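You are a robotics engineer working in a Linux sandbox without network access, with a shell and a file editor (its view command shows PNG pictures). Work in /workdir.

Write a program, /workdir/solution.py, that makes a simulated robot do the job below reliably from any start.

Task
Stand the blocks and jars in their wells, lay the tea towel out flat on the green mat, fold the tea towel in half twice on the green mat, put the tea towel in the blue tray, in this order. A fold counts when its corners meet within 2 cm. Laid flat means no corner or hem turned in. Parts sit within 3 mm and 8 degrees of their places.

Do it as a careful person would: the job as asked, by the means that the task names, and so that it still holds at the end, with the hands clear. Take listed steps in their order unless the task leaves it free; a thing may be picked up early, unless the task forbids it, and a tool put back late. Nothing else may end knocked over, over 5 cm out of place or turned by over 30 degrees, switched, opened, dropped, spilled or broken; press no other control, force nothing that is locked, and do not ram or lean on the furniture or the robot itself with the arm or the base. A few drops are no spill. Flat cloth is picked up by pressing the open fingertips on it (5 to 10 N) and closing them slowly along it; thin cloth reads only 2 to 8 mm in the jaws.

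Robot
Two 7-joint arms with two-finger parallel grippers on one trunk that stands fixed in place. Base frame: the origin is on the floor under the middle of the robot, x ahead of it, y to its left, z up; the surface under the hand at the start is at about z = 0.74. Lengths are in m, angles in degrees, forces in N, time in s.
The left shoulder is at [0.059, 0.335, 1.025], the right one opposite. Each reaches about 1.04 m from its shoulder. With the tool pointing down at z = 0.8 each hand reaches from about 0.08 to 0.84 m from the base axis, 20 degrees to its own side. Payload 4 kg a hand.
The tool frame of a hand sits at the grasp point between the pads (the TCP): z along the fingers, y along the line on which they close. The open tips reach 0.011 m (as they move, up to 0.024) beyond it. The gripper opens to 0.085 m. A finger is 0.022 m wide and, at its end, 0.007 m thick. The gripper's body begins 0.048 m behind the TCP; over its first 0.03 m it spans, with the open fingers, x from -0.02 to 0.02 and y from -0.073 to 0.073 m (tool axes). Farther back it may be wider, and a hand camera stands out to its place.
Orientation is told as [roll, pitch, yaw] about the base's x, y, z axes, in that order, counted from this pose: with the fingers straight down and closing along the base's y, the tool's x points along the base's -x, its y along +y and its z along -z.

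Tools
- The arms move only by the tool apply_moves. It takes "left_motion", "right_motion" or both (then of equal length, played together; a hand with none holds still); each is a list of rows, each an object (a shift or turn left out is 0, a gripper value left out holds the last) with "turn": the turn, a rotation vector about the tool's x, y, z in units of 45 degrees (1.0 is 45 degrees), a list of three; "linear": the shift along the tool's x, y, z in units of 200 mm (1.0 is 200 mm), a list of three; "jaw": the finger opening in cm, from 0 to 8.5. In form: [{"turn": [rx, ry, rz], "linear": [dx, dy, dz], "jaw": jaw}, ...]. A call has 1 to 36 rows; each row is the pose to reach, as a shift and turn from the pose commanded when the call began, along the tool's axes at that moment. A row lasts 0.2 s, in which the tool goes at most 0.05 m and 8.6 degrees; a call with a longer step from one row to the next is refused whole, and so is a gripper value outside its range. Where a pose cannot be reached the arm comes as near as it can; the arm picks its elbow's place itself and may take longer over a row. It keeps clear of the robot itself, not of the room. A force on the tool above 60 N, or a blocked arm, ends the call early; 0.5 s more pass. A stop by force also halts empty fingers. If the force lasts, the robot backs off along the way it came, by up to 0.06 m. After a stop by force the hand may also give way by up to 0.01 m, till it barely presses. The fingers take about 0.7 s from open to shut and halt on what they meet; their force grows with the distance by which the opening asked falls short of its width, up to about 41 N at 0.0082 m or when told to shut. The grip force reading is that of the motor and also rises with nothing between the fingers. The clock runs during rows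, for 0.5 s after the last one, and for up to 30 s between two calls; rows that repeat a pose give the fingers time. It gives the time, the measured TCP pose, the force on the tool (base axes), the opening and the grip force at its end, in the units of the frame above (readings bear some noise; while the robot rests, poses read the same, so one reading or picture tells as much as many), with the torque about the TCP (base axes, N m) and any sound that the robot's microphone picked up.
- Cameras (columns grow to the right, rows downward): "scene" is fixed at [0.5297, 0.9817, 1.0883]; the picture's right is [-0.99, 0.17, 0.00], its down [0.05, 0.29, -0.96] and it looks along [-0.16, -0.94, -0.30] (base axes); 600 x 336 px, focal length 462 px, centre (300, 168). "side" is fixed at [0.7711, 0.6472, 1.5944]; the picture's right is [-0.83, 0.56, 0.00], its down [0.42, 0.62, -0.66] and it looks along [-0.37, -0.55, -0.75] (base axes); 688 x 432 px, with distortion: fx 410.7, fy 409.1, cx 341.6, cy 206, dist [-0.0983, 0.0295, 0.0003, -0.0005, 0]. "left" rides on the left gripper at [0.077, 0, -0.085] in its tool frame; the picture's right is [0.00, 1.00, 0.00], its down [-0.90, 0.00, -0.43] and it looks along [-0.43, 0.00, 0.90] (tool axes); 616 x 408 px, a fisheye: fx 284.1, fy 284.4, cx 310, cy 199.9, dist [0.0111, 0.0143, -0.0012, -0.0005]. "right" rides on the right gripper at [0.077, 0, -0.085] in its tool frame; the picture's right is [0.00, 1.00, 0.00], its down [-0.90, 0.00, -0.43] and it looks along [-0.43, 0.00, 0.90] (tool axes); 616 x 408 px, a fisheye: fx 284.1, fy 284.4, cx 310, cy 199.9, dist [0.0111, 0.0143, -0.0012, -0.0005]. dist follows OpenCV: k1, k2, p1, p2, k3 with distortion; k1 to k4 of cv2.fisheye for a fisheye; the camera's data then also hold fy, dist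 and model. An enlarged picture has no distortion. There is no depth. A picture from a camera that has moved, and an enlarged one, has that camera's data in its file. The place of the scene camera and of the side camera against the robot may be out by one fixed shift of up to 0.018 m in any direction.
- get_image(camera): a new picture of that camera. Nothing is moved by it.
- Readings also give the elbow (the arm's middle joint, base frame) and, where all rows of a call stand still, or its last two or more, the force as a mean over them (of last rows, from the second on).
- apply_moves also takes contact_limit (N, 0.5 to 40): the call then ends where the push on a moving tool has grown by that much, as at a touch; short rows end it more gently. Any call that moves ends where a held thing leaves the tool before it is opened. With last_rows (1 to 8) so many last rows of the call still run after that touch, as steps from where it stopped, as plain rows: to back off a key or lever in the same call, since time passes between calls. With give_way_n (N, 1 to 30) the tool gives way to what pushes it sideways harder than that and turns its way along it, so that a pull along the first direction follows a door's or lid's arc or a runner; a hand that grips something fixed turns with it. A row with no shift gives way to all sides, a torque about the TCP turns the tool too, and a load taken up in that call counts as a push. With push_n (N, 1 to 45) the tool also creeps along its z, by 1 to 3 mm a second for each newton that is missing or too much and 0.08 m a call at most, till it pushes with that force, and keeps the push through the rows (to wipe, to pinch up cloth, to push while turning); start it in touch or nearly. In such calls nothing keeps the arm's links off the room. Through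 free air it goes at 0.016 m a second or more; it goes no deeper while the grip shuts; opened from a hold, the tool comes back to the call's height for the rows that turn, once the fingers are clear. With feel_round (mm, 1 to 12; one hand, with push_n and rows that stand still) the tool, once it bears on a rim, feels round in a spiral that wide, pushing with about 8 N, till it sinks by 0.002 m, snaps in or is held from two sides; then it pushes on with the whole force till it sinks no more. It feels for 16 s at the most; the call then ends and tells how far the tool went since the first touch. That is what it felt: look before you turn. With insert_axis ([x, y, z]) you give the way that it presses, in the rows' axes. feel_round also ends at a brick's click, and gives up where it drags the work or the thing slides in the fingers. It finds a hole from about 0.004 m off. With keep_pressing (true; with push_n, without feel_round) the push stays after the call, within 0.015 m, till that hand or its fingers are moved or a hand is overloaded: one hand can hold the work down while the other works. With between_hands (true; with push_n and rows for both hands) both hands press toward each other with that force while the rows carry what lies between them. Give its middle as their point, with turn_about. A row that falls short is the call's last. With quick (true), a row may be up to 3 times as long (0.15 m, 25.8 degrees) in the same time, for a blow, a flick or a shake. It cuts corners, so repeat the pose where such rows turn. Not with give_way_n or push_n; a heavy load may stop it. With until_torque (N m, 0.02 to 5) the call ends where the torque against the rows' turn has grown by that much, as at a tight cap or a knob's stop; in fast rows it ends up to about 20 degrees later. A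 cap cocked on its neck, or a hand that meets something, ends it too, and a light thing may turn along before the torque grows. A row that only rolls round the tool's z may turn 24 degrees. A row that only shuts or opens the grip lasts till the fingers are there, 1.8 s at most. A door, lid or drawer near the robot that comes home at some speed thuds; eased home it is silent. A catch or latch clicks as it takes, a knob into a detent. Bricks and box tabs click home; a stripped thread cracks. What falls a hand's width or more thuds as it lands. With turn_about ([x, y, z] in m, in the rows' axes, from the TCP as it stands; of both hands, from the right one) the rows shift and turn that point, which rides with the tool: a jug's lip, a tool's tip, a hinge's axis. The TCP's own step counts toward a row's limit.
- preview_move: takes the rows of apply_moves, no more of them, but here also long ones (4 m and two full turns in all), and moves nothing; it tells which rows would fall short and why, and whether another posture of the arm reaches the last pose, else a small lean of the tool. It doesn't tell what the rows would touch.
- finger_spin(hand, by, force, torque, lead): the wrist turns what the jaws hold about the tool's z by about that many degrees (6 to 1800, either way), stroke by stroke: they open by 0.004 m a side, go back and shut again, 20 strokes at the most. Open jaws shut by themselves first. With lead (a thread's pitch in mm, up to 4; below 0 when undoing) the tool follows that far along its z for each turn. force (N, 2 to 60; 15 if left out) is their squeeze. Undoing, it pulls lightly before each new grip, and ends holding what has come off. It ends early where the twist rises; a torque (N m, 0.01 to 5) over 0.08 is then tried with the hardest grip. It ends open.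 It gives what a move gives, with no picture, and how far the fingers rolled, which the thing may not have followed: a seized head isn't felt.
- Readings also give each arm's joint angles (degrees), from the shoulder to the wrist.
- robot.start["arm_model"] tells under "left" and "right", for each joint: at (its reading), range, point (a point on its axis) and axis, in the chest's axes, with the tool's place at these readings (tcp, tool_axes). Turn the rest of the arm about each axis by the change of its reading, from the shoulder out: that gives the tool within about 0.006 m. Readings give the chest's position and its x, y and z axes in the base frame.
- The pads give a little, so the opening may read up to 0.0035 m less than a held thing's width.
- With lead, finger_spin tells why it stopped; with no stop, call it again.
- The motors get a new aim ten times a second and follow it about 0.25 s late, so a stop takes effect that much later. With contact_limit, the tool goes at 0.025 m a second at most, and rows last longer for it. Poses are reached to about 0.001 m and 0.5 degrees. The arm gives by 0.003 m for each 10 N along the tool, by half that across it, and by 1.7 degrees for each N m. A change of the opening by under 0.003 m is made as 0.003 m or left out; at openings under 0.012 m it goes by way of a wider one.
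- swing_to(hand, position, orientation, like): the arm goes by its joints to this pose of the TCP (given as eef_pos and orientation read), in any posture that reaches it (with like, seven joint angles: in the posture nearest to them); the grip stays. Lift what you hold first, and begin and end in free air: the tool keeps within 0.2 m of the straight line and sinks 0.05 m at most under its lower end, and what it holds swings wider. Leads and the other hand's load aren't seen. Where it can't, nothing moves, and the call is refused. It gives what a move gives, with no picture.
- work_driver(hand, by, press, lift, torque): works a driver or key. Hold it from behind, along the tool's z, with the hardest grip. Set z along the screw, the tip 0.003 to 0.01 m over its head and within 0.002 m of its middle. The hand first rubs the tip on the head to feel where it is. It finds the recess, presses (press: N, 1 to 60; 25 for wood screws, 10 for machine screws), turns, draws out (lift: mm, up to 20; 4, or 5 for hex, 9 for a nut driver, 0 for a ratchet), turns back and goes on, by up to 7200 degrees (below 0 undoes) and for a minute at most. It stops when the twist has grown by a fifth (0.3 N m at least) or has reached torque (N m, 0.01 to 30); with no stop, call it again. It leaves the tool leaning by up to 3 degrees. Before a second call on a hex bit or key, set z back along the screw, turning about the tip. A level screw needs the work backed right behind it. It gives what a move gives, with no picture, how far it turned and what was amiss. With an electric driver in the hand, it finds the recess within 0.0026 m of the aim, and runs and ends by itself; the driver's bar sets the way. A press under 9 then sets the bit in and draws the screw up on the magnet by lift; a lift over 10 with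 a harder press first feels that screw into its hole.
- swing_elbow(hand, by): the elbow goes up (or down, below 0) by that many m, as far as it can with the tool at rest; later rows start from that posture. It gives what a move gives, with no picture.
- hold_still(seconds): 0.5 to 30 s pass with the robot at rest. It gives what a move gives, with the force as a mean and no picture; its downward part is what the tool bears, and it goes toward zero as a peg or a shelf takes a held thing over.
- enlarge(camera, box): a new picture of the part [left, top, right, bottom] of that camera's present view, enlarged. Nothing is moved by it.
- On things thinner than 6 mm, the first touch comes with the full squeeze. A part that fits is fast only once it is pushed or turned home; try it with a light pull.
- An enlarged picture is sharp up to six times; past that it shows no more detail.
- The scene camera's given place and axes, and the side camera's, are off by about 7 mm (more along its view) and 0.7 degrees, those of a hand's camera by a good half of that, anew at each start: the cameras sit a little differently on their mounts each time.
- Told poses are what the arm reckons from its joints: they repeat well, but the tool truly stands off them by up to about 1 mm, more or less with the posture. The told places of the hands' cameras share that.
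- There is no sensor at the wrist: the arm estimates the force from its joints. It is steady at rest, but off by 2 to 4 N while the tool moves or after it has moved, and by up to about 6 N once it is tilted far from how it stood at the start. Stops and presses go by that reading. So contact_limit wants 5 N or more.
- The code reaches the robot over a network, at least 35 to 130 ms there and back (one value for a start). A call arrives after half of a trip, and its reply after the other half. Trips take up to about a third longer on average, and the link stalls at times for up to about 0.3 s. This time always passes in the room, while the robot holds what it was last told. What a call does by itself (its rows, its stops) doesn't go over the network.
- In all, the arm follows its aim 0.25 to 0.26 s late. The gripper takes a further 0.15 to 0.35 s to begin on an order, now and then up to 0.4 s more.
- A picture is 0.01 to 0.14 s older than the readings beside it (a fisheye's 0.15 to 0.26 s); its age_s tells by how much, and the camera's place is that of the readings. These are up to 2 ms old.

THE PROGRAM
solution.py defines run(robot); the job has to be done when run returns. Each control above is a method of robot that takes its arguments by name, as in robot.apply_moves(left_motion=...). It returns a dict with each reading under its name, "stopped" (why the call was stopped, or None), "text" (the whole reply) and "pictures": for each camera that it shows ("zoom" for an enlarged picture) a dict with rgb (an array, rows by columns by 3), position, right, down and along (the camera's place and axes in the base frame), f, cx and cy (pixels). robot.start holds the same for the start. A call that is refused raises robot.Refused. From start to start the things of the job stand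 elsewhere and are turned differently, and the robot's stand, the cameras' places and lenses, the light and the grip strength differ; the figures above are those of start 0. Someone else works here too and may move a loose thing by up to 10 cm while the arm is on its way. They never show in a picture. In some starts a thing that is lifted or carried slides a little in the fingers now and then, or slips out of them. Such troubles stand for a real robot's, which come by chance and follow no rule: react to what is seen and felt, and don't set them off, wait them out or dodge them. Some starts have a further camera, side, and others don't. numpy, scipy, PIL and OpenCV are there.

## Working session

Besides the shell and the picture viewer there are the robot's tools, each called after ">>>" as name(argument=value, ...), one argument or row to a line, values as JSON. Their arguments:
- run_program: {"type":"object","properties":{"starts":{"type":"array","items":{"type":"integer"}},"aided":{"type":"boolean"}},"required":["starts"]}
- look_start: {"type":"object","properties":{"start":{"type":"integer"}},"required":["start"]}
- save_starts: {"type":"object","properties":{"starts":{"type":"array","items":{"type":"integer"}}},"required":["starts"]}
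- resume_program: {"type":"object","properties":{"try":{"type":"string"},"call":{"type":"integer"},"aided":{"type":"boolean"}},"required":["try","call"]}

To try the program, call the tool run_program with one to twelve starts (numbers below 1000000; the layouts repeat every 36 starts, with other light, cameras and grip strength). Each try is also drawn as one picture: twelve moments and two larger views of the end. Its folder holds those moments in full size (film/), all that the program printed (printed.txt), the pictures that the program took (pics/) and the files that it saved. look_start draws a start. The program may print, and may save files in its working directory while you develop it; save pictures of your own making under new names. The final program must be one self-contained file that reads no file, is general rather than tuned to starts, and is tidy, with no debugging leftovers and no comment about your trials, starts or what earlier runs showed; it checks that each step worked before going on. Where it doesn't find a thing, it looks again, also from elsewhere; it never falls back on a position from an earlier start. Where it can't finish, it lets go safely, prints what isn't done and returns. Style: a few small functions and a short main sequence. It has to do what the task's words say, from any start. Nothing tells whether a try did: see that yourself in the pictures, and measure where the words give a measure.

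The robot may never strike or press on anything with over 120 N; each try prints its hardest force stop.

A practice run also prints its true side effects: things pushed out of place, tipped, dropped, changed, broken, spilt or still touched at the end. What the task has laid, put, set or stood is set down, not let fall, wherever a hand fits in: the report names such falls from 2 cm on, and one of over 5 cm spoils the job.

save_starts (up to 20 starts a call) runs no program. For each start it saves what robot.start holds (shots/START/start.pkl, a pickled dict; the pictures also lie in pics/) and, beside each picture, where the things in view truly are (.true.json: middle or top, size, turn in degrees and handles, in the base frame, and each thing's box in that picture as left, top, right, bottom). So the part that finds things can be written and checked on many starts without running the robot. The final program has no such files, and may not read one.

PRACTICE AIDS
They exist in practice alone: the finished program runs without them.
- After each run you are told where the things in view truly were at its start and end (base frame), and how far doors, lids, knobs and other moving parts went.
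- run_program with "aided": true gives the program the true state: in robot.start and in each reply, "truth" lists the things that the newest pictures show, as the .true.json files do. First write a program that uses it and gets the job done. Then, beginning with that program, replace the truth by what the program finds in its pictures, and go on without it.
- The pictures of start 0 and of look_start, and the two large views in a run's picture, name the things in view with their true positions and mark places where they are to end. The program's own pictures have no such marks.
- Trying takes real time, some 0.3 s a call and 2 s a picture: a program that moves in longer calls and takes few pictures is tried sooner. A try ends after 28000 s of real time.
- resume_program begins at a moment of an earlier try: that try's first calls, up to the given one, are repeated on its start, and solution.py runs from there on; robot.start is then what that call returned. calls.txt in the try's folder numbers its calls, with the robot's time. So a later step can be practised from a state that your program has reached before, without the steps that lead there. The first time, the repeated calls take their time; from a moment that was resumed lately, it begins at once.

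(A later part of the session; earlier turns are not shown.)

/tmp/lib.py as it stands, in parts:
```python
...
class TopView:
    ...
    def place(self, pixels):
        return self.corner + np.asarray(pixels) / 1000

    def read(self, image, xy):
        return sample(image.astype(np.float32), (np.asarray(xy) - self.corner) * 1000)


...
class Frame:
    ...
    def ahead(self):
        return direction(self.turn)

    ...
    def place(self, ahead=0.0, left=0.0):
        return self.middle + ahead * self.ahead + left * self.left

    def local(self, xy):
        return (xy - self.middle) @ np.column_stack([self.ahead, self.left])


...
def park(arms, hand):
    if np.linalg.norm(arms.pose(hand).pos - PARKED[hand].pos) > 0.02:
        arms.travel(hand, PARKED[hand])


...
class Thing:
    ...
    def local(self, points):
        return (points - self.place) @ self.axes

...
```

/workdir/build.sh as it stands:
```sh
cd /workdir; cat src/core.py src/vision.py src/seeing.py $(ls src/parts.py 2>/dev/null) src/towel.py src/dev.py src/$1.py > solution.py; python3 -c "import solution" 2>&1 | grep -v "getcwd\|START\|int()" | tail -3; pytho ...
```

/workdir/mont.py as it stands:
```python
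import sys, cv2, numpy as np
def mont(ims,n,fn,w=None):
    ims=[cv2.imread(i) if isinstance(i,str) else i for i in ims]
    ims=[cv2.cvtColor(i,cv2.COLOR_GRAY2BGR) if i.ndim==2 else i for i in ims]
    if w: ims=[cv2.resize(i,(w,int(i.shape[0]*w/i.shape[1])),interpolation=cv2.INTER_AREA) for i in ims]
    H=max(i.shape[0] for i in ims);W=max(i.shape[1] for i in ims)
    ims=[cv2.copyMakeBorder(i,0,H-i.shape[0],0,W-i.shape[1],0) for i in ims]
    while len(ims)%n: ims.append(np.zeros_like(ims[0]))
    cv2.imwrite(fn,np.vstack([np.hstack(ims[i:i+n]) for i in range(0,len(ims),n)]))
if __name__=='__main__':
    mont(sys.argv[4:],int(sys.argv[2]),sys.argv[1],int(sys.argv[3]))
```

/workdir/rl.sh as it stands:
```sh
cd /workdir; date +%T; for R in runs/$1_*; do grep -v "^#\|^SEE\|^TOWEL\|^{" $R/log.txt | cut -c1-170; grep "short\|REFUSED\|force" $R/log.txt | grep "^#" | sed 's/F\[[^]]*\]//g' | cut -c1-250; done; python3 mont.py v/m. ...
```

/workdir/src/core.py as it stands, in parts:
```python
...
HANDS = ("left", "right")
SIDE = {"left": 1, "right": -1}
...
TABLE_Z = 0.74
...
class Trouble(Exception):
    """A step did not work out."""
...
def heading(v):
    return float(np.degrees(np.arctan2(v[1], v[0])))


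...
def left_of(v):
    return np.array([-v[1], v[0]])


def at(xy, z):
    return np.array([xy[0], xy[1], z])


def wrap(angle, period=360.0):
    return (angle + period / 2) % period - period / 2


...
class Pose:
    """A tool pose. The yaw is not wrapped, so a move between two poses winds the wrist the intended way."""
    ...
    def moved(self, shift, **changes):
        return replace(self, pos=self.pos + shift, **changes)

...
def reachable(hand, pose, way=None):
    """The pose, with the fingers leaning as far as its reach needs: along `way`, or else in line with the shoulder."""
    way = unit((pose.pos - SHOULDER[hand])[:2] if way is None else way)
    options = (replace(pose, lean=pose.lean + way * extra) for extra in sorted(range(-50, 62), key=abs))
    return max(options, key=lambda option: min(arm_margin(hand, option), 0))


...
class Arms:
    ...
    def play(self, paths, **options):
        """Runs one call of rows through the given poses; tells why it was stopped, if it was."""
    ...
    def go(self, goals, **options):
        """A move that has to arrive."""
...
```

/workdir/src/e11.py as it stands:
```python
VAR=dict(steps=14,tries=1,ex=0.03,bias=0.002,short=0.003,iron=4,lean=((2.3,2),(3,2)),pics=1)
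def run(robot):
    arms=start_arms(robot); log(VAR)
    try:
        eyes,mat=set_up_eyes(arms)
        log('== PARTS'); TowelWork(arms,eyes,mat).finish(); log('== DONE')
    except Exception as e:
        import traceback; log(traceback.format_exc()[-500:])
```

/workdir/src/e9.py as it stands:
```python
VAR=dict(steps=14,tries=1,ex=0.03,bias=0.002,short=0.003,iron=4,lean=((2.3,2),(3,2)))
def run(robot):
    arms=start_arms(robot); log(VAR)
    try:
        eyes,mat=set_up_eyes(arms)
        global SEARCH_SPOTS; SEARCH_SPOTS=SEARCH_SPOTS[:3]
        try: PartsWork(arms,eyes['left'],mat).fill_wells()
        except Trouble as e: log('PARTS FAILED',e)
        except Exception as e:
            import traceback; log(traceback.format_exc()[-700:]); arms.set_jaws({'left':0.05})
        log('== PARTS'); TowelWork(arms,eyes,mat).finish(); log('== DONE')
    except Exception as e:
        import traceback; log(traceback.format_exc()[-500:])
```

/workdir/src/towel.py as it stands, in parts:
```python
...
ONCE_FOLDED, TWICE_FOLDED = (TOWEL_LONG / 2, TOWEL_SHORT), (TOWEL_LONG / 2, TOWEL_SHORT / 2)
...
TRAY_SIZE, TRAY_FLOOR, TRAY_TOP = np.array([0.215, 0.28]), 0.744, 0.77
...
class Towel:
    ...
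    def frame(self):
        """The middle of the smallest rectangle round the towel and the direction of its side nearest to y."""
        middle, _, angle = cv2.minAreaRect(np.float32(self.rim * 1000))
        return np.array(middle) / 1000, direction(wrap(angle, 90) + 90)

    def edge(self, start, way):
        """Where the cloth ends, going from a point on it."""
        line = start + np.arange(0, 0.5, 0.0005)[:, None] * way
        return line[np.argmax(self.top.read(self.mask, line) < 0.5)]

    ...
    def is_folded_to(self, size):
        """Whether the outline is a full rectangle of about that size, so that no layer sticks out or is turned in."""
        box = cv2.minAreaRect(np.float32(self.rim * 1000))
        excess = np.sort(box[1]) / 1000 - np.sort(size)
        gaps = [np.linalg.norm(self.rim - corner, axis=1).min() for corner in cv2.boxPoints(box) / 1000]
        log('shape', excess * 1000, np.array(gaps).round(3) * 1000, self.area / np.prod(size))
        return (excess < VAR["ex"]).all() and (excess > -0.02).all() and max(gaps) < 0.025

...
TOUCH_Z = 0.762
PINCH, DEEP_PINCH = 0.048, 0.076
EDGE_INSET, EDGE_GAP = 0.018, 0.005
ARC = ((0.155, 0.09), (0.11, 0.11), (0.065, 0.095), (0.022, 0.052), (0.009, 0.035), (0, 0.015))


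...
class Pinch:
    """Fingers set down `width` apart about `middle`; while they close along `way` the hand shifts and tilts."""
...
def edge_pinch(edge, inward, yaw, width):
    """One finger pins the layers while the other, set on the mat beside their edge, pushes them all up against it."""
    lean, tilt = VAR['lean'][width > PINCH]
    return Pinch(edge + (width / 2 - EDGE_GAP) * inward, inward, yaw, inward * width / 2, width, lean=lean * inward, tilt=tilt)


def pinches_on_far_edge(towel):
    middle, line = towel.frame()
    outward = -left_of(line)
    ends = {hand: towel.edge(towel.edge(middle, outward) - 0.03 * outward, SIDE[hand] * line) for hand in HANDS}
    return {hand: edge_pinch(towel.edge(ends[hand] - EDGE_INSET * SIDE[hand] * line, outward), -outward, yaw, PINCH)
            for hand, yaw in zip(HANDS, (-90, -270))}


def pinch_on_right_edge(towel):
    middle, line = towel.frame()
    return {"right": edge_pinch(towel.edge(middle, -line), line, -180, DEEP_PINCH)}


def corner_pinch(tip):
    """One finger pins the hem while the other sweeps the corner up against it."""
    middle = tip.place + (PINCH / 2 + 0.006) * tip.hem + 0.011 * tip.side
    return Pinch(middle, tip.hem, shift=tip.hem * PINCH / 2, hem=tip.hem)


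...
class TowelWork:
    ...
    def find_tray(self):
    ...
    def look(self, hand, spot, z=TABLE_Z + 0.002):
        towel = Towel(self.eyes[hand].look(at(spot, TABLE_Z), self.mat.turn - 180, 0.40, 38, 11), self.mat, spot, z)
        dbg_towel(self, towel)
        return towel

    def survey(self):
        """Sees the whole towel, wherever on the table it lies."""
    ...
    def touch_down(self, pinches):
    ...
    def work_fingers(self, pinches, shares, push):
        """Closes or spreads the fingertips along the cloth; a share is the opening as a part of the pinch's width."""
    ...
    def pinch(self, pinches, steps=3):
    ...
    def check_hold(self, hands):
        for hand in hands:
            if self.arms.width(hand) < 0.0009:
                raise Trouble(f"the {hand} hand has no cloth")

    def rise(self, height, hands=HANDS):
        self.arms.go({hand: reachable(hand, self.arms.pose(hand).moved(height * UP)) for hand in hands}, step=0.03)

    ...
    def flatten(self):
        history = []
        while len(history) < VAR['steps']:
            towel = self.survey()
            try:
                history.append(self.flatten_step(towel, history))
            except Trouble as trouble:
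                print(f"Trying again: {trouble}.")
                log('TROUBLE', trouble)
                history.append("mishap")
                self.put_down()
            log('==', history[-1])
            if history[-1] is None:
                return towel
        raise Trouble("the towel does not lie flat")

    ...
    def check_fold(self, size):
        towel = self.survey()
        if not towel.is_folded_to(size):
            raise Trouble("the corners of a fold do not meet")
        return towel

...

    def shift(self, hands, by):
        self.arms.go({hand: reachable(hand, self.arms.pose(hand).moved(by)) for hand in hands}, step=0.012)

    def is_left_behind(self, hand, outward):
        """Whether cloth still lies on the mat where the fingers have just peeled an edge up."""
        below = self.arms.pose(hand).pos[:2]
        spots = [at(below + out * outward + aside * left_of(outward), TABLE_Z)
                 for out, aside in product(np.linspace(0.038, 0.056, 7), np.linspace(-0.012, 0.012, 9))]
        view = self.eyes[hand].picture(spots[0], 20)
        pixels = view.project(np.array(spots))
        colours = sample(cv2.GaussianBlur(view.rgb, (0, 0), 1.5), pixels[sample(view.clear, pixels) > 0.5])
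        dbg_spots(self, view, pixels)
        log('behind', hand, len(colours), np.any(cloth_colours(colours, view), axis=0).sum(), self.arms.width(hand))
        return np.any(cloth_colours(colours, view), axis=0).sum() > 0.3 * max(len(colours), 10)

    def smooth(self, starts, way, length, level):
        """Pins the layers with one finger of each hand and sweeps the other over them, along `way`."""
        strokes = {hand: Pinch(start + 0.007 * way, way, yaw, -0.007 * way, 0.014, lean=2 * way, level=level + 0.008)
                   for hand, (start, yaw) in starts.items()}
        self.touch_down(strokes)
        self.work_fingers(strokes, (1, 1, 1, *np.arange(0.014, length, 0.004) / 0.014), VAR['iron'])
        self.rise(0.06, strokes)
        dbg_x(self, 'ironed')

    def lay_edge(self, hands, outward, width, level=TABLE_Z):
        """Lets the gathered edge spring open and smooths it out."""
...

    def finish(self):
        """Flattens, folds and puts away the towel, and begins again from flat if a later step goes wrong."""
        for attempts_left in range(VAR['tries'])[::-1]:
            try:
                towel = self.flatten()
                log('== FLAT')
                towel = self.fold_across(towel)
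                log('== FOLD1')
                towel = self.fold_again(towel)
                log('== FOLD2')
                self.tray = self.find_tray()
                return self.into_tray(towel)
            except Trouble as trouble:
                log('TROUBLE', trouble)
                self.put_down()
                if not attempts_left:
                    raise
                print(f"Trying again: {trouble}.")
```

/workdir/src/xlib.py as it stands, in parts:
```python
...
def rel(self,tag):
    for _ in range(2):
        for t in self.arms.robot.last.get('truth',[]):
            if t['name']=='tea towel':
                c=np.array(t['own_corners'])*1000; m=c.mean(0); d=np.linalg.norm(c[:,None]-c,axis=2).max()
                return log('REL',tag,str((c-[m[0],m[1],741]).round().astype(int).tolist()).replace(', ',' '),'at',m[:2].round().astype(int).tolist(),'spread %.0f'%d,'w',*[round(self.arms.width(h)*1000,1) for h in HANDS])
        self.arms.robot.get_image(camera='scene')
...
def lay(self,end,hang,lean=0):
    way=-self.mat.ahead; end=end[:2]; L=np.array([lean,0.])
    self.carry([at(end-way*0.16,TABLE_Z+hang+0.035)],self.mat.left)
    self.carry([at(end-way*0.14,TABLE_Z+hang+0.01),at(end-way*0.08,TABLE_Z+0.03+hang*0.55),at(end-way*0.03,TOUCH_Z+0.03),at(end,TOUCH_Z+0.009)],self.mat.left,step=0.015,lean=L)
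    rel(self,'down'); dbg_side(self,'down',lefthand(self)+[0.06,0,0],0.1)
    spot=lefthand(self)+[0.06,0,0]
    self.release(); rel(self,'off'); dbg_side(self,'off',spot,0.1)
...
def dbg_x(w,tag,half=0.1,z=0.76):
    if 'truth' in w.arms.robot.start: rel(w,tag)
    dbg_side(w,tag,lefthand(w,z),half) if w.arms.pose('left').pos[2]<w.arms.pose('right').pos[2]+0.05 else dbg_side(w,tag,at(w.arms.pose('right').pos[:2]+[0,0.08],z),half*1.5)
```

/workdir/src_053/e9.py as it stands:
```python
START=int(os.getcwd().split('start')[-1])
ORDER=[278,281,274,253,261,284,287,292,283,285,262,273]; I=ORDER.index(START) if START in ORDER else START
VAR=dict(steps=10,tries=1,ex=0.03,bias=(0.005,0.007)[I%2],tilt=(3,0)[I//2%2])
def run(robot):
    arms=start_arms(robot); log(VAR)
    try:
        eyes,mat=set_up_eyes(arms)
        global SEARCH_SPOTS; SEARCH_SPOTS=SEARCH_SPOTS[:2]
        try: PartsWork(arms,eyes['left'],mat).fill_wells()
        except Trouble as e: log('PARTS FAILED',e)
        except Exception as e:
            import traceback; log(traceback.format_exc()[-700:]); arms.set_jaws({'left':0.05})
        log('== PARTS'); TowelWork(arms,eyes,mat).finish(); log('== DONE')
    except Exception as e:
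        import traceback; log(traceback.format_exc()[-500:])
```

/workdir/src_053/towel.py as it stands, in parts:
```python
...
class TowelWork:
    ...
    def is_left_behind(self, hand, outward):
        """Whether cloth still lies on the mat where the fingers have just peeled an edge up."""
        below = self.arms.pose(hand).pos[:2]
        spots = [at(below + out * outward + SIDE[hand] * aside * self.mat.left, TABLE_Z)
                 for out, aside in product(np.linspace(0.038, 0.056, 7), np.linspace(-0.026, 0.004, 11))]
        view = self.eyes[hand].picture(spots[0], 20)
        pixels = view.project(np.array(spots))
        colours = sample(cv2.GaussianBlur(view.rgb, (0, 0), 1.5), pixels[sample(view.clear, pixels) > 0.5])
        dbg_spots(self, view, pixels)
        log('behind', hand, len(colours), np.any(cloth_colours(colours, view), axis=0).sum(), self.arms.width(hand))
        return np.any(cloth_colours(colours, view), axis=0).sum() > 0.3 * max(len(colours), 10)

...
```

>>> resume_program(
  try="054_start115",
  call=160,
  aided=true,
)

```text
start 115: the program ran to its end; ended at 388 s after 36 calls; force stops 0; side effects: none; picture: runs/062_start115/film.png
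truly, at the start (base frame, m): round printing block middle [0.457, 0.418, 0.769], turned -142.0 degrees; square printing block middle [0.378, 0.557, 0.769], turned -70.0 degrees; oblong printing block middle [0.473, 0.495, 0.769], turned -82.0 degrees; three-sided printing block middle [0.396, 0.446, 0.769], turned 175.0 degrees; six-sided printing block middle [0.463, 0.557, 0.769], turned -78.0 degrees; ink jar middle [0.362, 0.375, 0.752], turned 0.0 degrees; ink jar middle [0.391, 0.494, 0.77], turned -126.0 degrees; tea towel middle [0.542, 0.165, 0.76], its own corners [[0.561, 0.021, 0.741], [0.602, 0.188, 0.741], [0.487, 0.256, 0.741], [0.476, 0.145, 0.741]], 26% lying open; green mat top [0.503, 0.12, 0.74], turned -90.0 degrees; linen tray top [0.437, -0.308, 0.744], turned -90.0 degrees; printing set board middle [0.513, 0.495, 0.748], turned -90.0 degrees; printing block holder middle [0.598, 0.495, 0.758], turned -90.0 degrees
truly, at the end (base frame, m): round printing block middle [0.457, 0.419, 0.769], turned -142.0 degrees; square printing block middle [0.378, 0.558, 0.769], turned -70.0 degrees; oblong printing block middle [0.473, 0.496, 0.769], turned -82.0 degrees; three-sided printing block middle [0.396, 0.447, 0.769], turned 175.0 degrees; six-sided printing block middle [0.463, 0.558, 0.769], turned -78.0 degrees; ink jar middle [0.36, 0.381, 0.752], turned 0.0 degrees; ink jar middle [0.391, 0.495, 0.77], turned -126.0 degrees; tea towel middle [0.436, -0.285, 0.75], its own corners [[0.363, -0.191, 0.755], [0.362, -0.173, 0.757], [0.362, -0.174, 0.747], [0.369, -0.174, 0.745]], 25% lying open; green mat top [0.503, 0.12, 0.74], turned -90.0 degrees; linen tray top [0.437, -0.308, 0.744], turned -90.0 degrees; printing set board middle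 [0.513, 0.496, 0.748], turned -90.0 degrees; printing block holder middle [0.598, 0.496, 0.758], turned -90.0 degrees; blue tray middle [0.437, -0.308, 0.755], turned -90.0 degrees
```

>>> resume_program(
  try="054_start115",
  call=160,
  aided=true,
)

```text
start 115: the program ran to its end; ended at 387 s after 36 calls; force stops 0; side effects: none; picture: runs/063_start115/film.png
truly, at the start (base frame, m): round printing block middle [0.457, 0.418, 0.769], turned -142.0 degrees; square printing block middle [0.378, 0.557, 0.769], turned -70.0 degrees; oblong printing block middle [0.473, 0.495, 0.769], turned -82.0 degrees; three-sided printing block middle [0.396, 0.446, 0.769], turned 175.0 degrees; six-sided printing block middle [0.463, 0.557, 0.769], turned -78.0 degrees; ink jar middle [0.362, 0.375, 0.752], turned 0.0 degrees; ink jar middle [0.391, 0.494, 0.77], turned -126.0 degrees; tea towel middle [0.542, 0.165, 0.76], its own corners [[0.561, 0.021, 0.741], [0.602, 0.188, 0.741], [0.487, 0.256, 0.741], [0.476, 0.145, 0.741]], 26% lying open; green mat top [0.503, 0.12, 0.74], turned -90.0 degrees; linen tray top [0.437, -0.308, 0.744], turned -90.0 degrees; printing set board middle [0.513, 0.495, 0.748], turned -90.0 degrees; printing block holder middle [0.598, 0.495, 0.758], turned -90.0 degrees
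truly, at the end (base frame, m): round printing block middle [0.457, 0.419, 0.769], turned -142.0 degrees; square printing block middle [0.378, 0.558, 0.769], turned -70.0 degrees; oblong printing block middle [0.473, 0.496, 0.769], turned -82.0 degrees; three-sided printing block middle [0.396, 0.447, 0.769], turned 175.0 degrees; six-sided printing block middle [0.463, 0.558, 0.769], turned -78.0 degrees; ink jar middle [0.36, 0.381, 0.752], turned 0.0 degrees; ink jar middle [0.391, 0.495, 0.77], turned -126.0 degrees; tea towel middle [0.438, -0.292, 0.748], its own corners [[0.371, -0.191, 0.756], [0.369, -0.177, 0.757], [0.368, -0.177, 0.747], [0.375, -0.177, 0.745]], 26% lying open; green mat top [0.503, 0.12, 0.74], turned -90.0 degrees; linen tray top [0.437, -0.308, 0.744], turned -90.0 degrees; printing set board middle [0.513, 0.496, 0.748], turned -90.0 degrees; printing block holder middle [0.598, 0.496, 0.758], turned -90.0 degrees; blue tray middle [0.437, -0.308, 0.755], turned -90.0 degrees
```

>>> resume_program(
  try="054_start115",
  call=160,
  aided=true,
)

```text
start 115: the program ran to its end; ended at 388 s after 37 calls; force stops 0; side effects: none; picture: runs/064_start115/film.png
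truly, at the start (base frame, m): round printing block middle [0.457, 0.418, 0.769], turned -142.0 degrees; square printing block middle [0.378, 0.557, 0.769], turned -70.0 degrees; oblong printing block middle [0.473, 0.495, 0.769], turned -82.0 degrees; three-sided printing block middle [0.396, 0.446, 0.769], turned 175.0 degrees; six-sided printing block middle [0.463, 0.557, 0.769], turned -78.0 degrees; ink jar middle [0.362, 0.375, 0.752], turned 0.0 degrees; ink jar middle [0.391, 0.494, 0.77], turned -126.0 degrees; tea towel middle [0.542, 0.165, 0.76], its own corners [[0.561, 0.021, 0.741], [0.602, 0.188, 0.741], [0.487, 0.256, 0.741], [0.476, 0.145, 0.741]], 26% lying open; green mat top [0.503, 0.12, 0.74], turned -90.0 degrees; linen tray top [0.437, -0.308, 0.744], turned -90.0 degrees; printing set board middle [0.513, 0.495, 0.748], turned -90.0 degrees; printing block holder middle [0.598, 0.495, 0.758], turned -90.0 degrees
truly, at the end (base frame, m): round printing block middle [0.457, 0.419, 0.769], turned -142.0 degrees; square printing block middle [0.378, 0.558, 0.769], turned -70.0 degrees; oblong printing block middle [0.473, 0.496, 0.769], turned -82.0 degrees; three-sided printing block middle [0.396, 0.447, 0.769], turned 175.0 degrees; six-sided printing block middle [0.463, 0.558, 0.769], turned -78.0 degrees; ink jar middle [0.36, 0.381, 0.752], turned 0.0 degrees; ink jar middle [0.391, 0.495, 0.77], turned -126.0 degrees; tea towel middle [0.425, -0.292, 0.748], its own corners [[0.346, -0.198, 0.756], [0.341, -0.188, 0.758], [0.339, -0.189, 0.746], [0.348, -0.186, 0.745]], 26% lying open; green mat top [0.503, 0.12, 0.74], turned -90.0 degrees; linen tray top [0.437, -0.308, 0.744], turned -90.0 degrees; printing set board middle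 [0.513, 0.496, 0.748], turned -90.0 degrees; printing block holder middle [0.598, 0.496, 0.758], turned -90.0 degrees; blue tray middle [0.437, -0.308, 0.755], turned -90.0 degrees
```

```bash
cd /workdir; for n in 062 063 064; do bash rl.sh $n; done; python3 mont.py v/m.png 6 300 runs/06[234]_*/s*.jpg
```

```text
03:34:50
REL start [[4 -3 13] [-1 3 14] [-4 3 2] [1 -4 0]] at [343, 172] spread 16 w 85.1 49.6
REL pinched [[4 -4 12] [-1 4 14] [-4 4 2] [1 -4 0]] at [343, 182] spread 16 w 85.1 4.8
REL rim [[4 -4 13] [-2 3 14] [-4 3 2] [2 -3 0]] at [364, -33] spread 16 w 85.1 4.8
REL in [[1 -8 10] [-1 5 11] [-2 5 2] [3 -2 0]] at [360, -79] spread 16 w 85.1 4.8
REL down [[0 -12 14] [-2 5 16] [-2 4 6] [5 4 4]] at [364, -178] spread 20 w 85.1 4.8
REL off [[-1 -12 14] [-2 5 16] [-3 4 6] [5 4 4]] at [365, -178] spread 20 w 85.1 69.9
REL pressed [[-1 -12 6] [-3 5 8] [-2 4 5] [6 4 4]] at [364, -178] spread 18 w 85.1 14.4
REL pat [[-1 -13 14] [-2 5 16] [-2 4 6] [5 4 4]] at [364, -178] spread 21 w 85.1 14.4
03:34:50
REL start [[4 -3 13] [-1 3 14] [-4 3 2] [1 -4 0]] at [343, 172] spread 16 w 85.1 49.6
REL pinched [[4 -2 13] [-1 4 14] [-4 4 2] [1 -4 0]] at [343, 174] spread 16 w 85.1 3.7
REL rim [[4 -2 13] [-1 3 14] [-4 3 2] [1 -4 0]] at [365, -16] spread 16 w 85.1 3.7
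REL in [[2 -6 12] [-1 4 13] [-3 4 2] [2 -2 0]] at [369, -60] spread 16 w 85.1 3.7
REL down [[0 -10 15] [-2 4 17] [-2 4 6] [4 4 4]] at [370, -180] spread 18 w 85.1 3.7
REL off [[1 -10 15] [-2 3 17] [-3 3 6] [4 3 4]] at [371, -180] spread 17 w 85.1 70.3
REL pressed [[1 -10 6] [-3 3 7] [-2 3 5] [5 3 3]] at [371, -179] spread 14 w 85.1 14.4
REL pat [[0 -10 15] [-2 4 16] [-3 4 6] [4 4 4]] at [371, -180] spread 18 w 85.1 14.4
03:34:51
REL start [[4 -3 13] [-1 3 14] [-4 3 2] [1 -4 0]] at [343, 172] spread 16 w 85.1 49.6
REL pinched [[4 -3 13] [-1 4 14] [-4 4 2] [1 -4 0]] at [346, 180] spread 16 w 85.1 4.1
REL rim [[4 -2 13] [-2 3 14] [-4 3 2] [1 -3 0]] at [340, -23] spread 16 w 85.1 3.7
REL in [[4 -3 9] [-3 4 11] [-3 3 2] [3 -3 0]] at [334, -77] spread 14 w 85.1 3.7
REL down [[3 -8 15] [-3 2 17] [-4 1 5] [5 4 4]] at [343, -191] spread 16 w 85.1 3.7
REL off [[2 -8 15] [-2 2 17] [-4 1 5] [4 4 4]] at [344, -190] spread 16 w 85.1 70.7
REL pressed [[2 -8 6] [-4 2 7] [-4 1 4] [6 4 3]] at [346, -189] spread 13 w 85.1 14.4
REL pat [[2 -8 15] [-2 2 17] [-4 1 5] [4 4 4]] at [344, -190] spread 16 w 85.1 13.7
```

View /workdir/v/m.png

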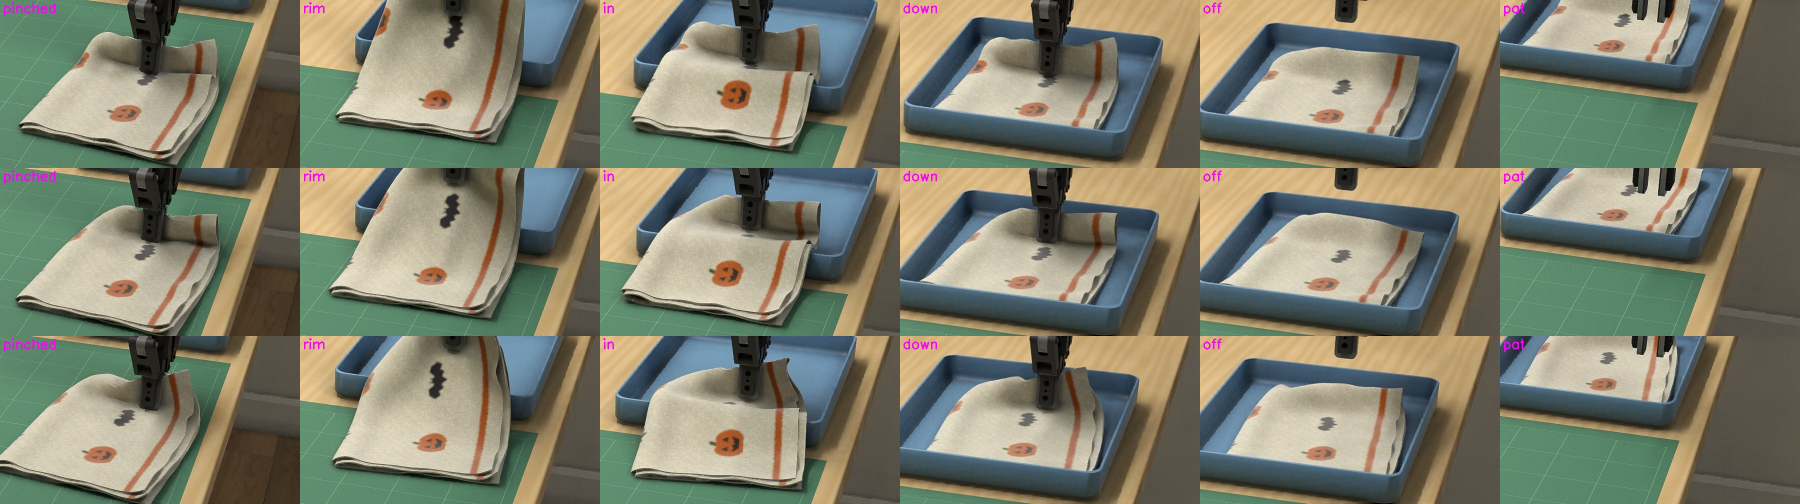

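```bash
cd /workdir; grep -h "^behind" runs/04[4-9]_*/log.txt runs/05*/log.txt | awk '{print $2,$3,$4,$5}' | sort | uniq -c | sort -k5 -n | awk '{printf "%s ", $0; if (NR%5==0) print ""}'; echo; grep -n "dbg_\|log(\|VAR" src/{core,vision,seeing,parts}.py | cut -c1-200; cat src/vision.py | sed -n 1,257p | grep -n "^def \|^class \|    def "
```

```text
      1 left 77 44 0.0024       1 right 77 0 0.0024       1 left 77 0 0.0027       3 right 77 0 0.0027       1 left 77 0 0.0031 
      1 right 77 0 0.0031       2 left 77 0 0.0032       1 left 77 0 0.0035       1 right 77 0 0.0036       3 right 77 0 0.0037 
      1 left 77 0 0.004       1 right 77 0 0.004       3 left 77 0 0.0041       1 left 77 0 0.0044       1 right 77 0 0.0045 
      1 right 77 0 0.0048       1 right 77 0 0.0052       1 right 77 0 0.0053       1 right 77 0 0.0059       1 right 77 0 0.006 
      1 left 77 0 0.0067       1 right 77 0 0.0067       1 left 77 0 0.0068       2 right 77 0 0.007       1 left 76 0 0.0072 
      1 left 77 0 0.0078       1 left 77 0 0.0085       1 right 77 0 0.0085       1 left 77 0 0.0093       1 left 76 0 0.0108 
      1 left 77 0 0.0108       1 left 77 0 0.0109       1 left 77 0 0.0111       1 right 77 0 0.0126 
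src/vision.py:25:    level = np.log((rgb + 2.0) / (MAT_COLOUR + 2.0))
src/vision.py:61:        level = np.log(cv2.GaussianBlur(self.rgb, (0, 0), 1.0) + 8.0)
src/vision.py:144:    log('CAL', np.degrees(values[:3]), values[3:], np.median(np.abs(np.concatenate(list(gaps(values))))))
src/parts.py:108:        dbg_parts(self, 'survey', self.loose, views)
src/parts.py:121:            dbg_parts(self, 'none', parts, views)
src/parts.py:124:        dbg_parts(self, 'loose', [part], views)
src/parts.py:158:                log('PLAN', kind.name, most_pitch, *[(round(p.yaw), p.lean.round().tolist()) for p in (move[0].pose_on(part), move[0].pose_on(move[1]))])
src/parts.py:171:        dbg_parts(self, 'hover', [part], [view])
src/parts.py:195:        log('holder', (self.holder.place - was.place) * 1000, heading(self.holder.axes[:, 0]), self.holder.score([view]))
src/parts.py:196:        dbg_parts(self, 'held', [self.held], [view])
src/parts.py:203:        log('lowered', (self.held.place - goal.place) * 1000, self.arms.force(HAND))
src/parts.py:248:                log('TROUBLE', trouble)
src/parts.py:260:        log('outline', self.holder.score(views))
src/parts.py:268:            log('WELL', kind.name, down, *up)
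src/parts.py:271:        dbg_parts(self, 'wells', self.seated, views)
src/parts.py:287:                    log('TROUBLE', trouble)
10:def sample(image, pixels):
18:def softened(errors, scale):
23:def tints(rgb):
29:def largest(mask):
34:def opened(mask, size):
39:def outline(mask):
44:def doubled(vectors):
50:class View:
53:    def __init__(self, picture, mount=np.zeros(6), gain=np.ones(3), fingers=()):
65:    def hide(self, points):
69:    def edges(self, blur):
78:    def rings(self, radius):
88:    def pixels_at(self, points):
92:    def remount(self, mount):
96:    def project(self, points):
100:    def on_level(self, pixels, z):
106:def green_patch(view):
112:def mat_border(view):
126:def fit_mount(views, mat, doubt):
132:    def gaps(values):
138:    def misfit(values, scale):
148:class TopView:
151:    def __init__(self, view, middle, size, z=TABLE_Z + 0.002):
158:    def place(self, pixels):
161:    def read(self, image, xy):
166:class Frame:
172:    def ahead(self):
176:    def left(self):
179:    def place(self, ahead=0.0, left=0.0):
182:    def local(self, xy):
186:class Eye:
189:    def __init__(self, arms, hand):
195:    def picture(self, target, half_angle):
205:    def look(self, target, yaw, distance, half_angle, slant=12.0):
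212:    def find_mat(self, spots):
229:    def calibrate(self, mat, doubt, stations):
243:def park(arms, hand):
248:def set_up_eyes(arms):
```

```bash
cd /workdir; cp src/towel.py src/towel_061.bak; python3 - <<'E'
s=open('src/towel.py').read()
a=s.index('def pinch_on_right_edge'); b=s.index('def corner_pinch')
s=s[:a]+s[b:]
s=s.replace('PINCH, DEEP_PINCH = 0.048, 0.076','PINCH, DEEP_PINCH = 0.048, 0.056')
s=s.replace('''    lean, tilt = VAR['lean'][width > PINCH]
    return Pinch(edge + (width / 2 - EDGE_GAP) * inward, inward, yaw, inward * width / 2, width, lean=lean * inward, tilt=tilt)''',
'''    return Pinch(edge + (width / 2 - EDGE_GAP) * inward, inward, yaw, inward * width / 2, width, lean=2.3 * inward, tilt=2.0)''')
a=s.index('    def smooth(self'); b=s.index('    def finish(self')
s=s[:a]+'''    def lay_edge(self, outward):
        """Lets the gathered edge spring open, pins it with one finger of each hand and sweeps the other over it."""
        poses = {hand: self.arms.pose(hand) for hand in HANDS}
        dbg_x(self, 'down')
        self.arms.play({hand: [pose.moved(at(outward * 0.008 * share ** 2, 0), jaw=0.08 * share) for share in OPENING]
                        for hand, pose in poses.items()})
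        self.rise(0.045)
        dbg_x(self, 'off')
        strokes = {hand: Pinch(pose.pos[:2] + 0.007 * outward, outward, pose.yaw, -0.007 * outward, 0.014,
                               lean=2 * outward, level=TABLE_Z + 0.008) for hand, pose in poses.items()}
        self.touch_down(strokes)
        self.work_fingers(strokes, (1, 1, 1, *np.linspace(1, 3.8, 11)), 7)
        self.rise(0.06)
        dbg_x(self, 'ironed')

    def lift_far_edge(self, towel):
        """Peels up both layers of the far edge, and tries again if one stays behind; gives the towel as it lay."""
        for _ in range(3):
            pinches = pinches_on_far_edge(towel)
            outward = -pinches["right"].way
            self.pinch(pinches, 13)
            dbg_x(self, 'pinched', 0.06)
            self.shift(at(-0.035 * outward, 0.05))
            if not any([self.is_left_behind(hand, outward) for hand in HANDS]):
                return towel
            dbg_x(self, 'missed')
            self.shift(at(0.04 * outward, -0.042))
            self.lay_edge(outward)
            towel = self.check_fold(ONCE_FOLDED)
        raise Trouble("the layers of the towel could not be picked up together")

    def fold_again(self, towel):
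        """Takes the far edge of the once folded towel over in an arc and lays it on the near edge."""
        towel = self.lift_far_edge(towel)
        line, paths = towel.frame()[1], {}
        outward = left_of(line)
        for hand in HANDS:
            pose = self.arms.pose(hand)
            # The upper layers creep toward the closed end when the towel is drawn along, so they start a little ahead.
            end = towel.edge(pose.pos[:2], outward) - (PINCH + 0.003) * outward + 0.004 * line
            lean = pose.lean - (pose.lean @ outward) * outward
            paths[hand] = [reachable(hand, Pose(at(end - back * outward, TOUCH_Z + height), pose.yaw, lean)) for back, height in ARC]
        self.arms.go(paths, step=0.015)
        self.check_hold(HANDS)
        self.lay_edge(outward)
        return self.check_fold(TWICE_FOLDED)

    def into_tray(self, towel):
        """Draws the folded towel by its closed end low over the rim into the tray; the corners trail untouched."""
        park(self.arms, "left")
        middle, line = towel.frame()
        self.pinch({"right": edge_pinch(towel.edge(middle + 0.012 * left_of(line), -line), line, -180, DEEP_PINCH)}, 15)
        dbg_x(self, 'T pinched')
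        self.rise(0.05, ["right"])
        here = self.arms.pose("right")
        yaw = here.yaw + wrap(heading(self.tray.left) - heading(line))
        stations = ((self.tray.local(here.pos[:2])[1] - 0.04, 0.075), (0.135, 0.075), (0.10, 0.055), (0.07, 0.025), (-0.066, 0.012))
        self.arms.go({"right": [reachable("right", Pose(at(self.tray.place(0, left), TOUCH_Z + height), yaw))
                                for left, height in stations]}, step=0.012)
        self.check_hold(["right"])
        self.arms.play({"right": [self.arms.pose("right").moved(at(-0.004 * share ** 2 * self.tray.left, 0), jaw=0.07 * share)
                                  for share in OPENING]})
        self.rise(0.06, ["right"])
        dbg_x(self, 'T off')
        self.tray = self.find_tray()
        towel = self.look("right", self.tray.middle, TRAY_FLOOR + 0.008)
        if max(map(self.gap_to_tray, towel.rim)) > 0 or not towel.is_folded_to(TWICE_FOLDED):
            raise Trouble("the towel does not lie folded in the tray")

'''+s[b:]
s=s.replace('''    def shift(self, hands, by):
        self.arms.go({hand: reachable(hand, self.arms.pose(hand).moved(by)) for hand in hands}, step=0.012)''','''    def shift(self, by):
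        self.arms.go({hand: reachable(hand, self.arms.pose(hand).moved(by)) for hand in HANDS}, step=0.012)''')
s=s.replace('''for out, aside in product(np.linspace(0.038, 0.056, 7), np.linspace(-0.012, 0.012, 9))]''','''for out, aside in product(np.linspace(0.038, 0.056, 7), np.linspace(-0.026, 0.004, 11))]''')
s=s.replace("at(below + out * outward + aside * left_of(outward), TABLE_Z)","at(below + out * outward + SIDE[hand] * aside * self.mat.left, TABLE_Z)")
s=s.replace("EDGE_INSET, EDGE_GAP = 0.018, 0.005\n","EDGE_INSET, EDGE_GAP = 0.018, 0.005\nOPENING = (0.15, 0.3, 0.55, 0.8, 1, 1)\n")
s=s.replace("""        towel = self.survey()
        if not towel.is_folded_to(size):""","""        towel = self.survey()
        dbg_rel(self, 'checked')
        if not towel.is_folded_to(size):""")
open('src/towel.py','w').write(s)
E
cat >> src/xlib.py <<'E'
def dbg_rel(w,tag):
    if 'truth' in w.arms.robot.start: rel(w,tag)
E
sed -i 's/^VAR=.*/VAR=dict(steps=16,tries=1,ex=0.03,bias=0.002,pics=1)/' src/e9.py src/e11.py; bash bx.sh e9; cat src/parts.py | sed -n 225,291p
```

```text
undefined {}
        self.arms.move({HAND: self.arms.pose(HAND).moved(0.001 * UP)})
        self.arms.set_jaws({HAND: self.grip.opening})
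        here = self.arms.pose(HAND)
        self.arms.go({HAND: here.moved(-0.03 * here.axes[:, 2])}, step=0.015)

    def put_back(self, part):
        """After a mishap, sets what is still in the fingers down where it came from."""
        if self.arms.width(HAND) > 0.005 and self.arms.reading[HAND + "_grip_force"] > 10:
            self.set_down(part)
        self.let_go()

    def put_away(self, part):
        """Takes a part to its well, by way of a spare spot if it has to be turned first."""
        for _ in range(6):
            part = self.inspect(part)
            is_on_its_lid = part.kind.is_jar and part.tilt > 150
            part = end_for_end(part) if is_on_its_lid else part
            self.grip, goal, well = self.plan(part, is_on_its_lid)
            try:
                self.pick(part)
                self.insert(goal, well) if well else self.set_down(goal)
            except Trouble as trouble:
                print(f"Trying again: {trouble}.")
                log('TROUBLE', trouble)
                self.put_back(part)
                continue
            self.let_go()
            if well:
                return
            part = end_for_end(goal) if is_on_its_lid else goal

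    def check_wells(self):
        """Counts as filled the wells in which their parts are seen to sit, right way up and all the way down."""
        views = self.views(self.holder.place, 0.25, 24)
        self.holder = replace(self.holder, model=holder_model([])).fitted(views, SLIDING)
        log('outline', self.holder.score(views))
        if self.holder.score(views) < 0.2:
            self.holder = self.find_holder()
            views = self.views(self.holder.place, 0.25, 24)
        self.filled = []
        for kind, well in WELLS:
            seat = replace(self.seat(kind, well), model=kind.model.above(WELL_DEPTH + 0.002))
            down, *up = (raised(seat, height).fitted(views, SNUG, reaches=(0.002, 0.001)).score(views) for height in (0, 0.006, WELL_DEPTH))
            log('WELL', kind.name, down, *up)
            if down > max(0.28, max(up) - 0.02) and not (kind.is_jar and lid_end_up(seat, views).tilt > 90):
                self.filled.append((kind, well))
        dbg_parts(self, 'wells', self.seated, views)

    def place_in_line(self, part):
        """Parts that stand on the very edge of the board go first and lying ones last; otherwise far before near."""
        overhang = (np.abs(self.holder.local(part.middle)[:2] - BOARD_OFFSET) - BOARD_SIZE / 2).max()
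        return part.tilt > 10 or abs(overhang) > 0.009, part.tilt > 45, -part.place[0]

    def fill_wells(self):
        for spot in SEARCH_SPOTS * 2:
            self.survey(spot)
            self.loose.sort(key=self.place_in_line)
            while self.loose:
                try:
                    self.put_away(self.loose.pop(0))
                except Trouble as trouble:
                    print(f"Trying again: {trouble}.")
                    log('TROUBLE', trouble)
            self.check_wells()
            if not self.empty:
                return
        raise Trouble("not in a well: " + ", ".join(kind.name for kind, _ in self.empty))
```

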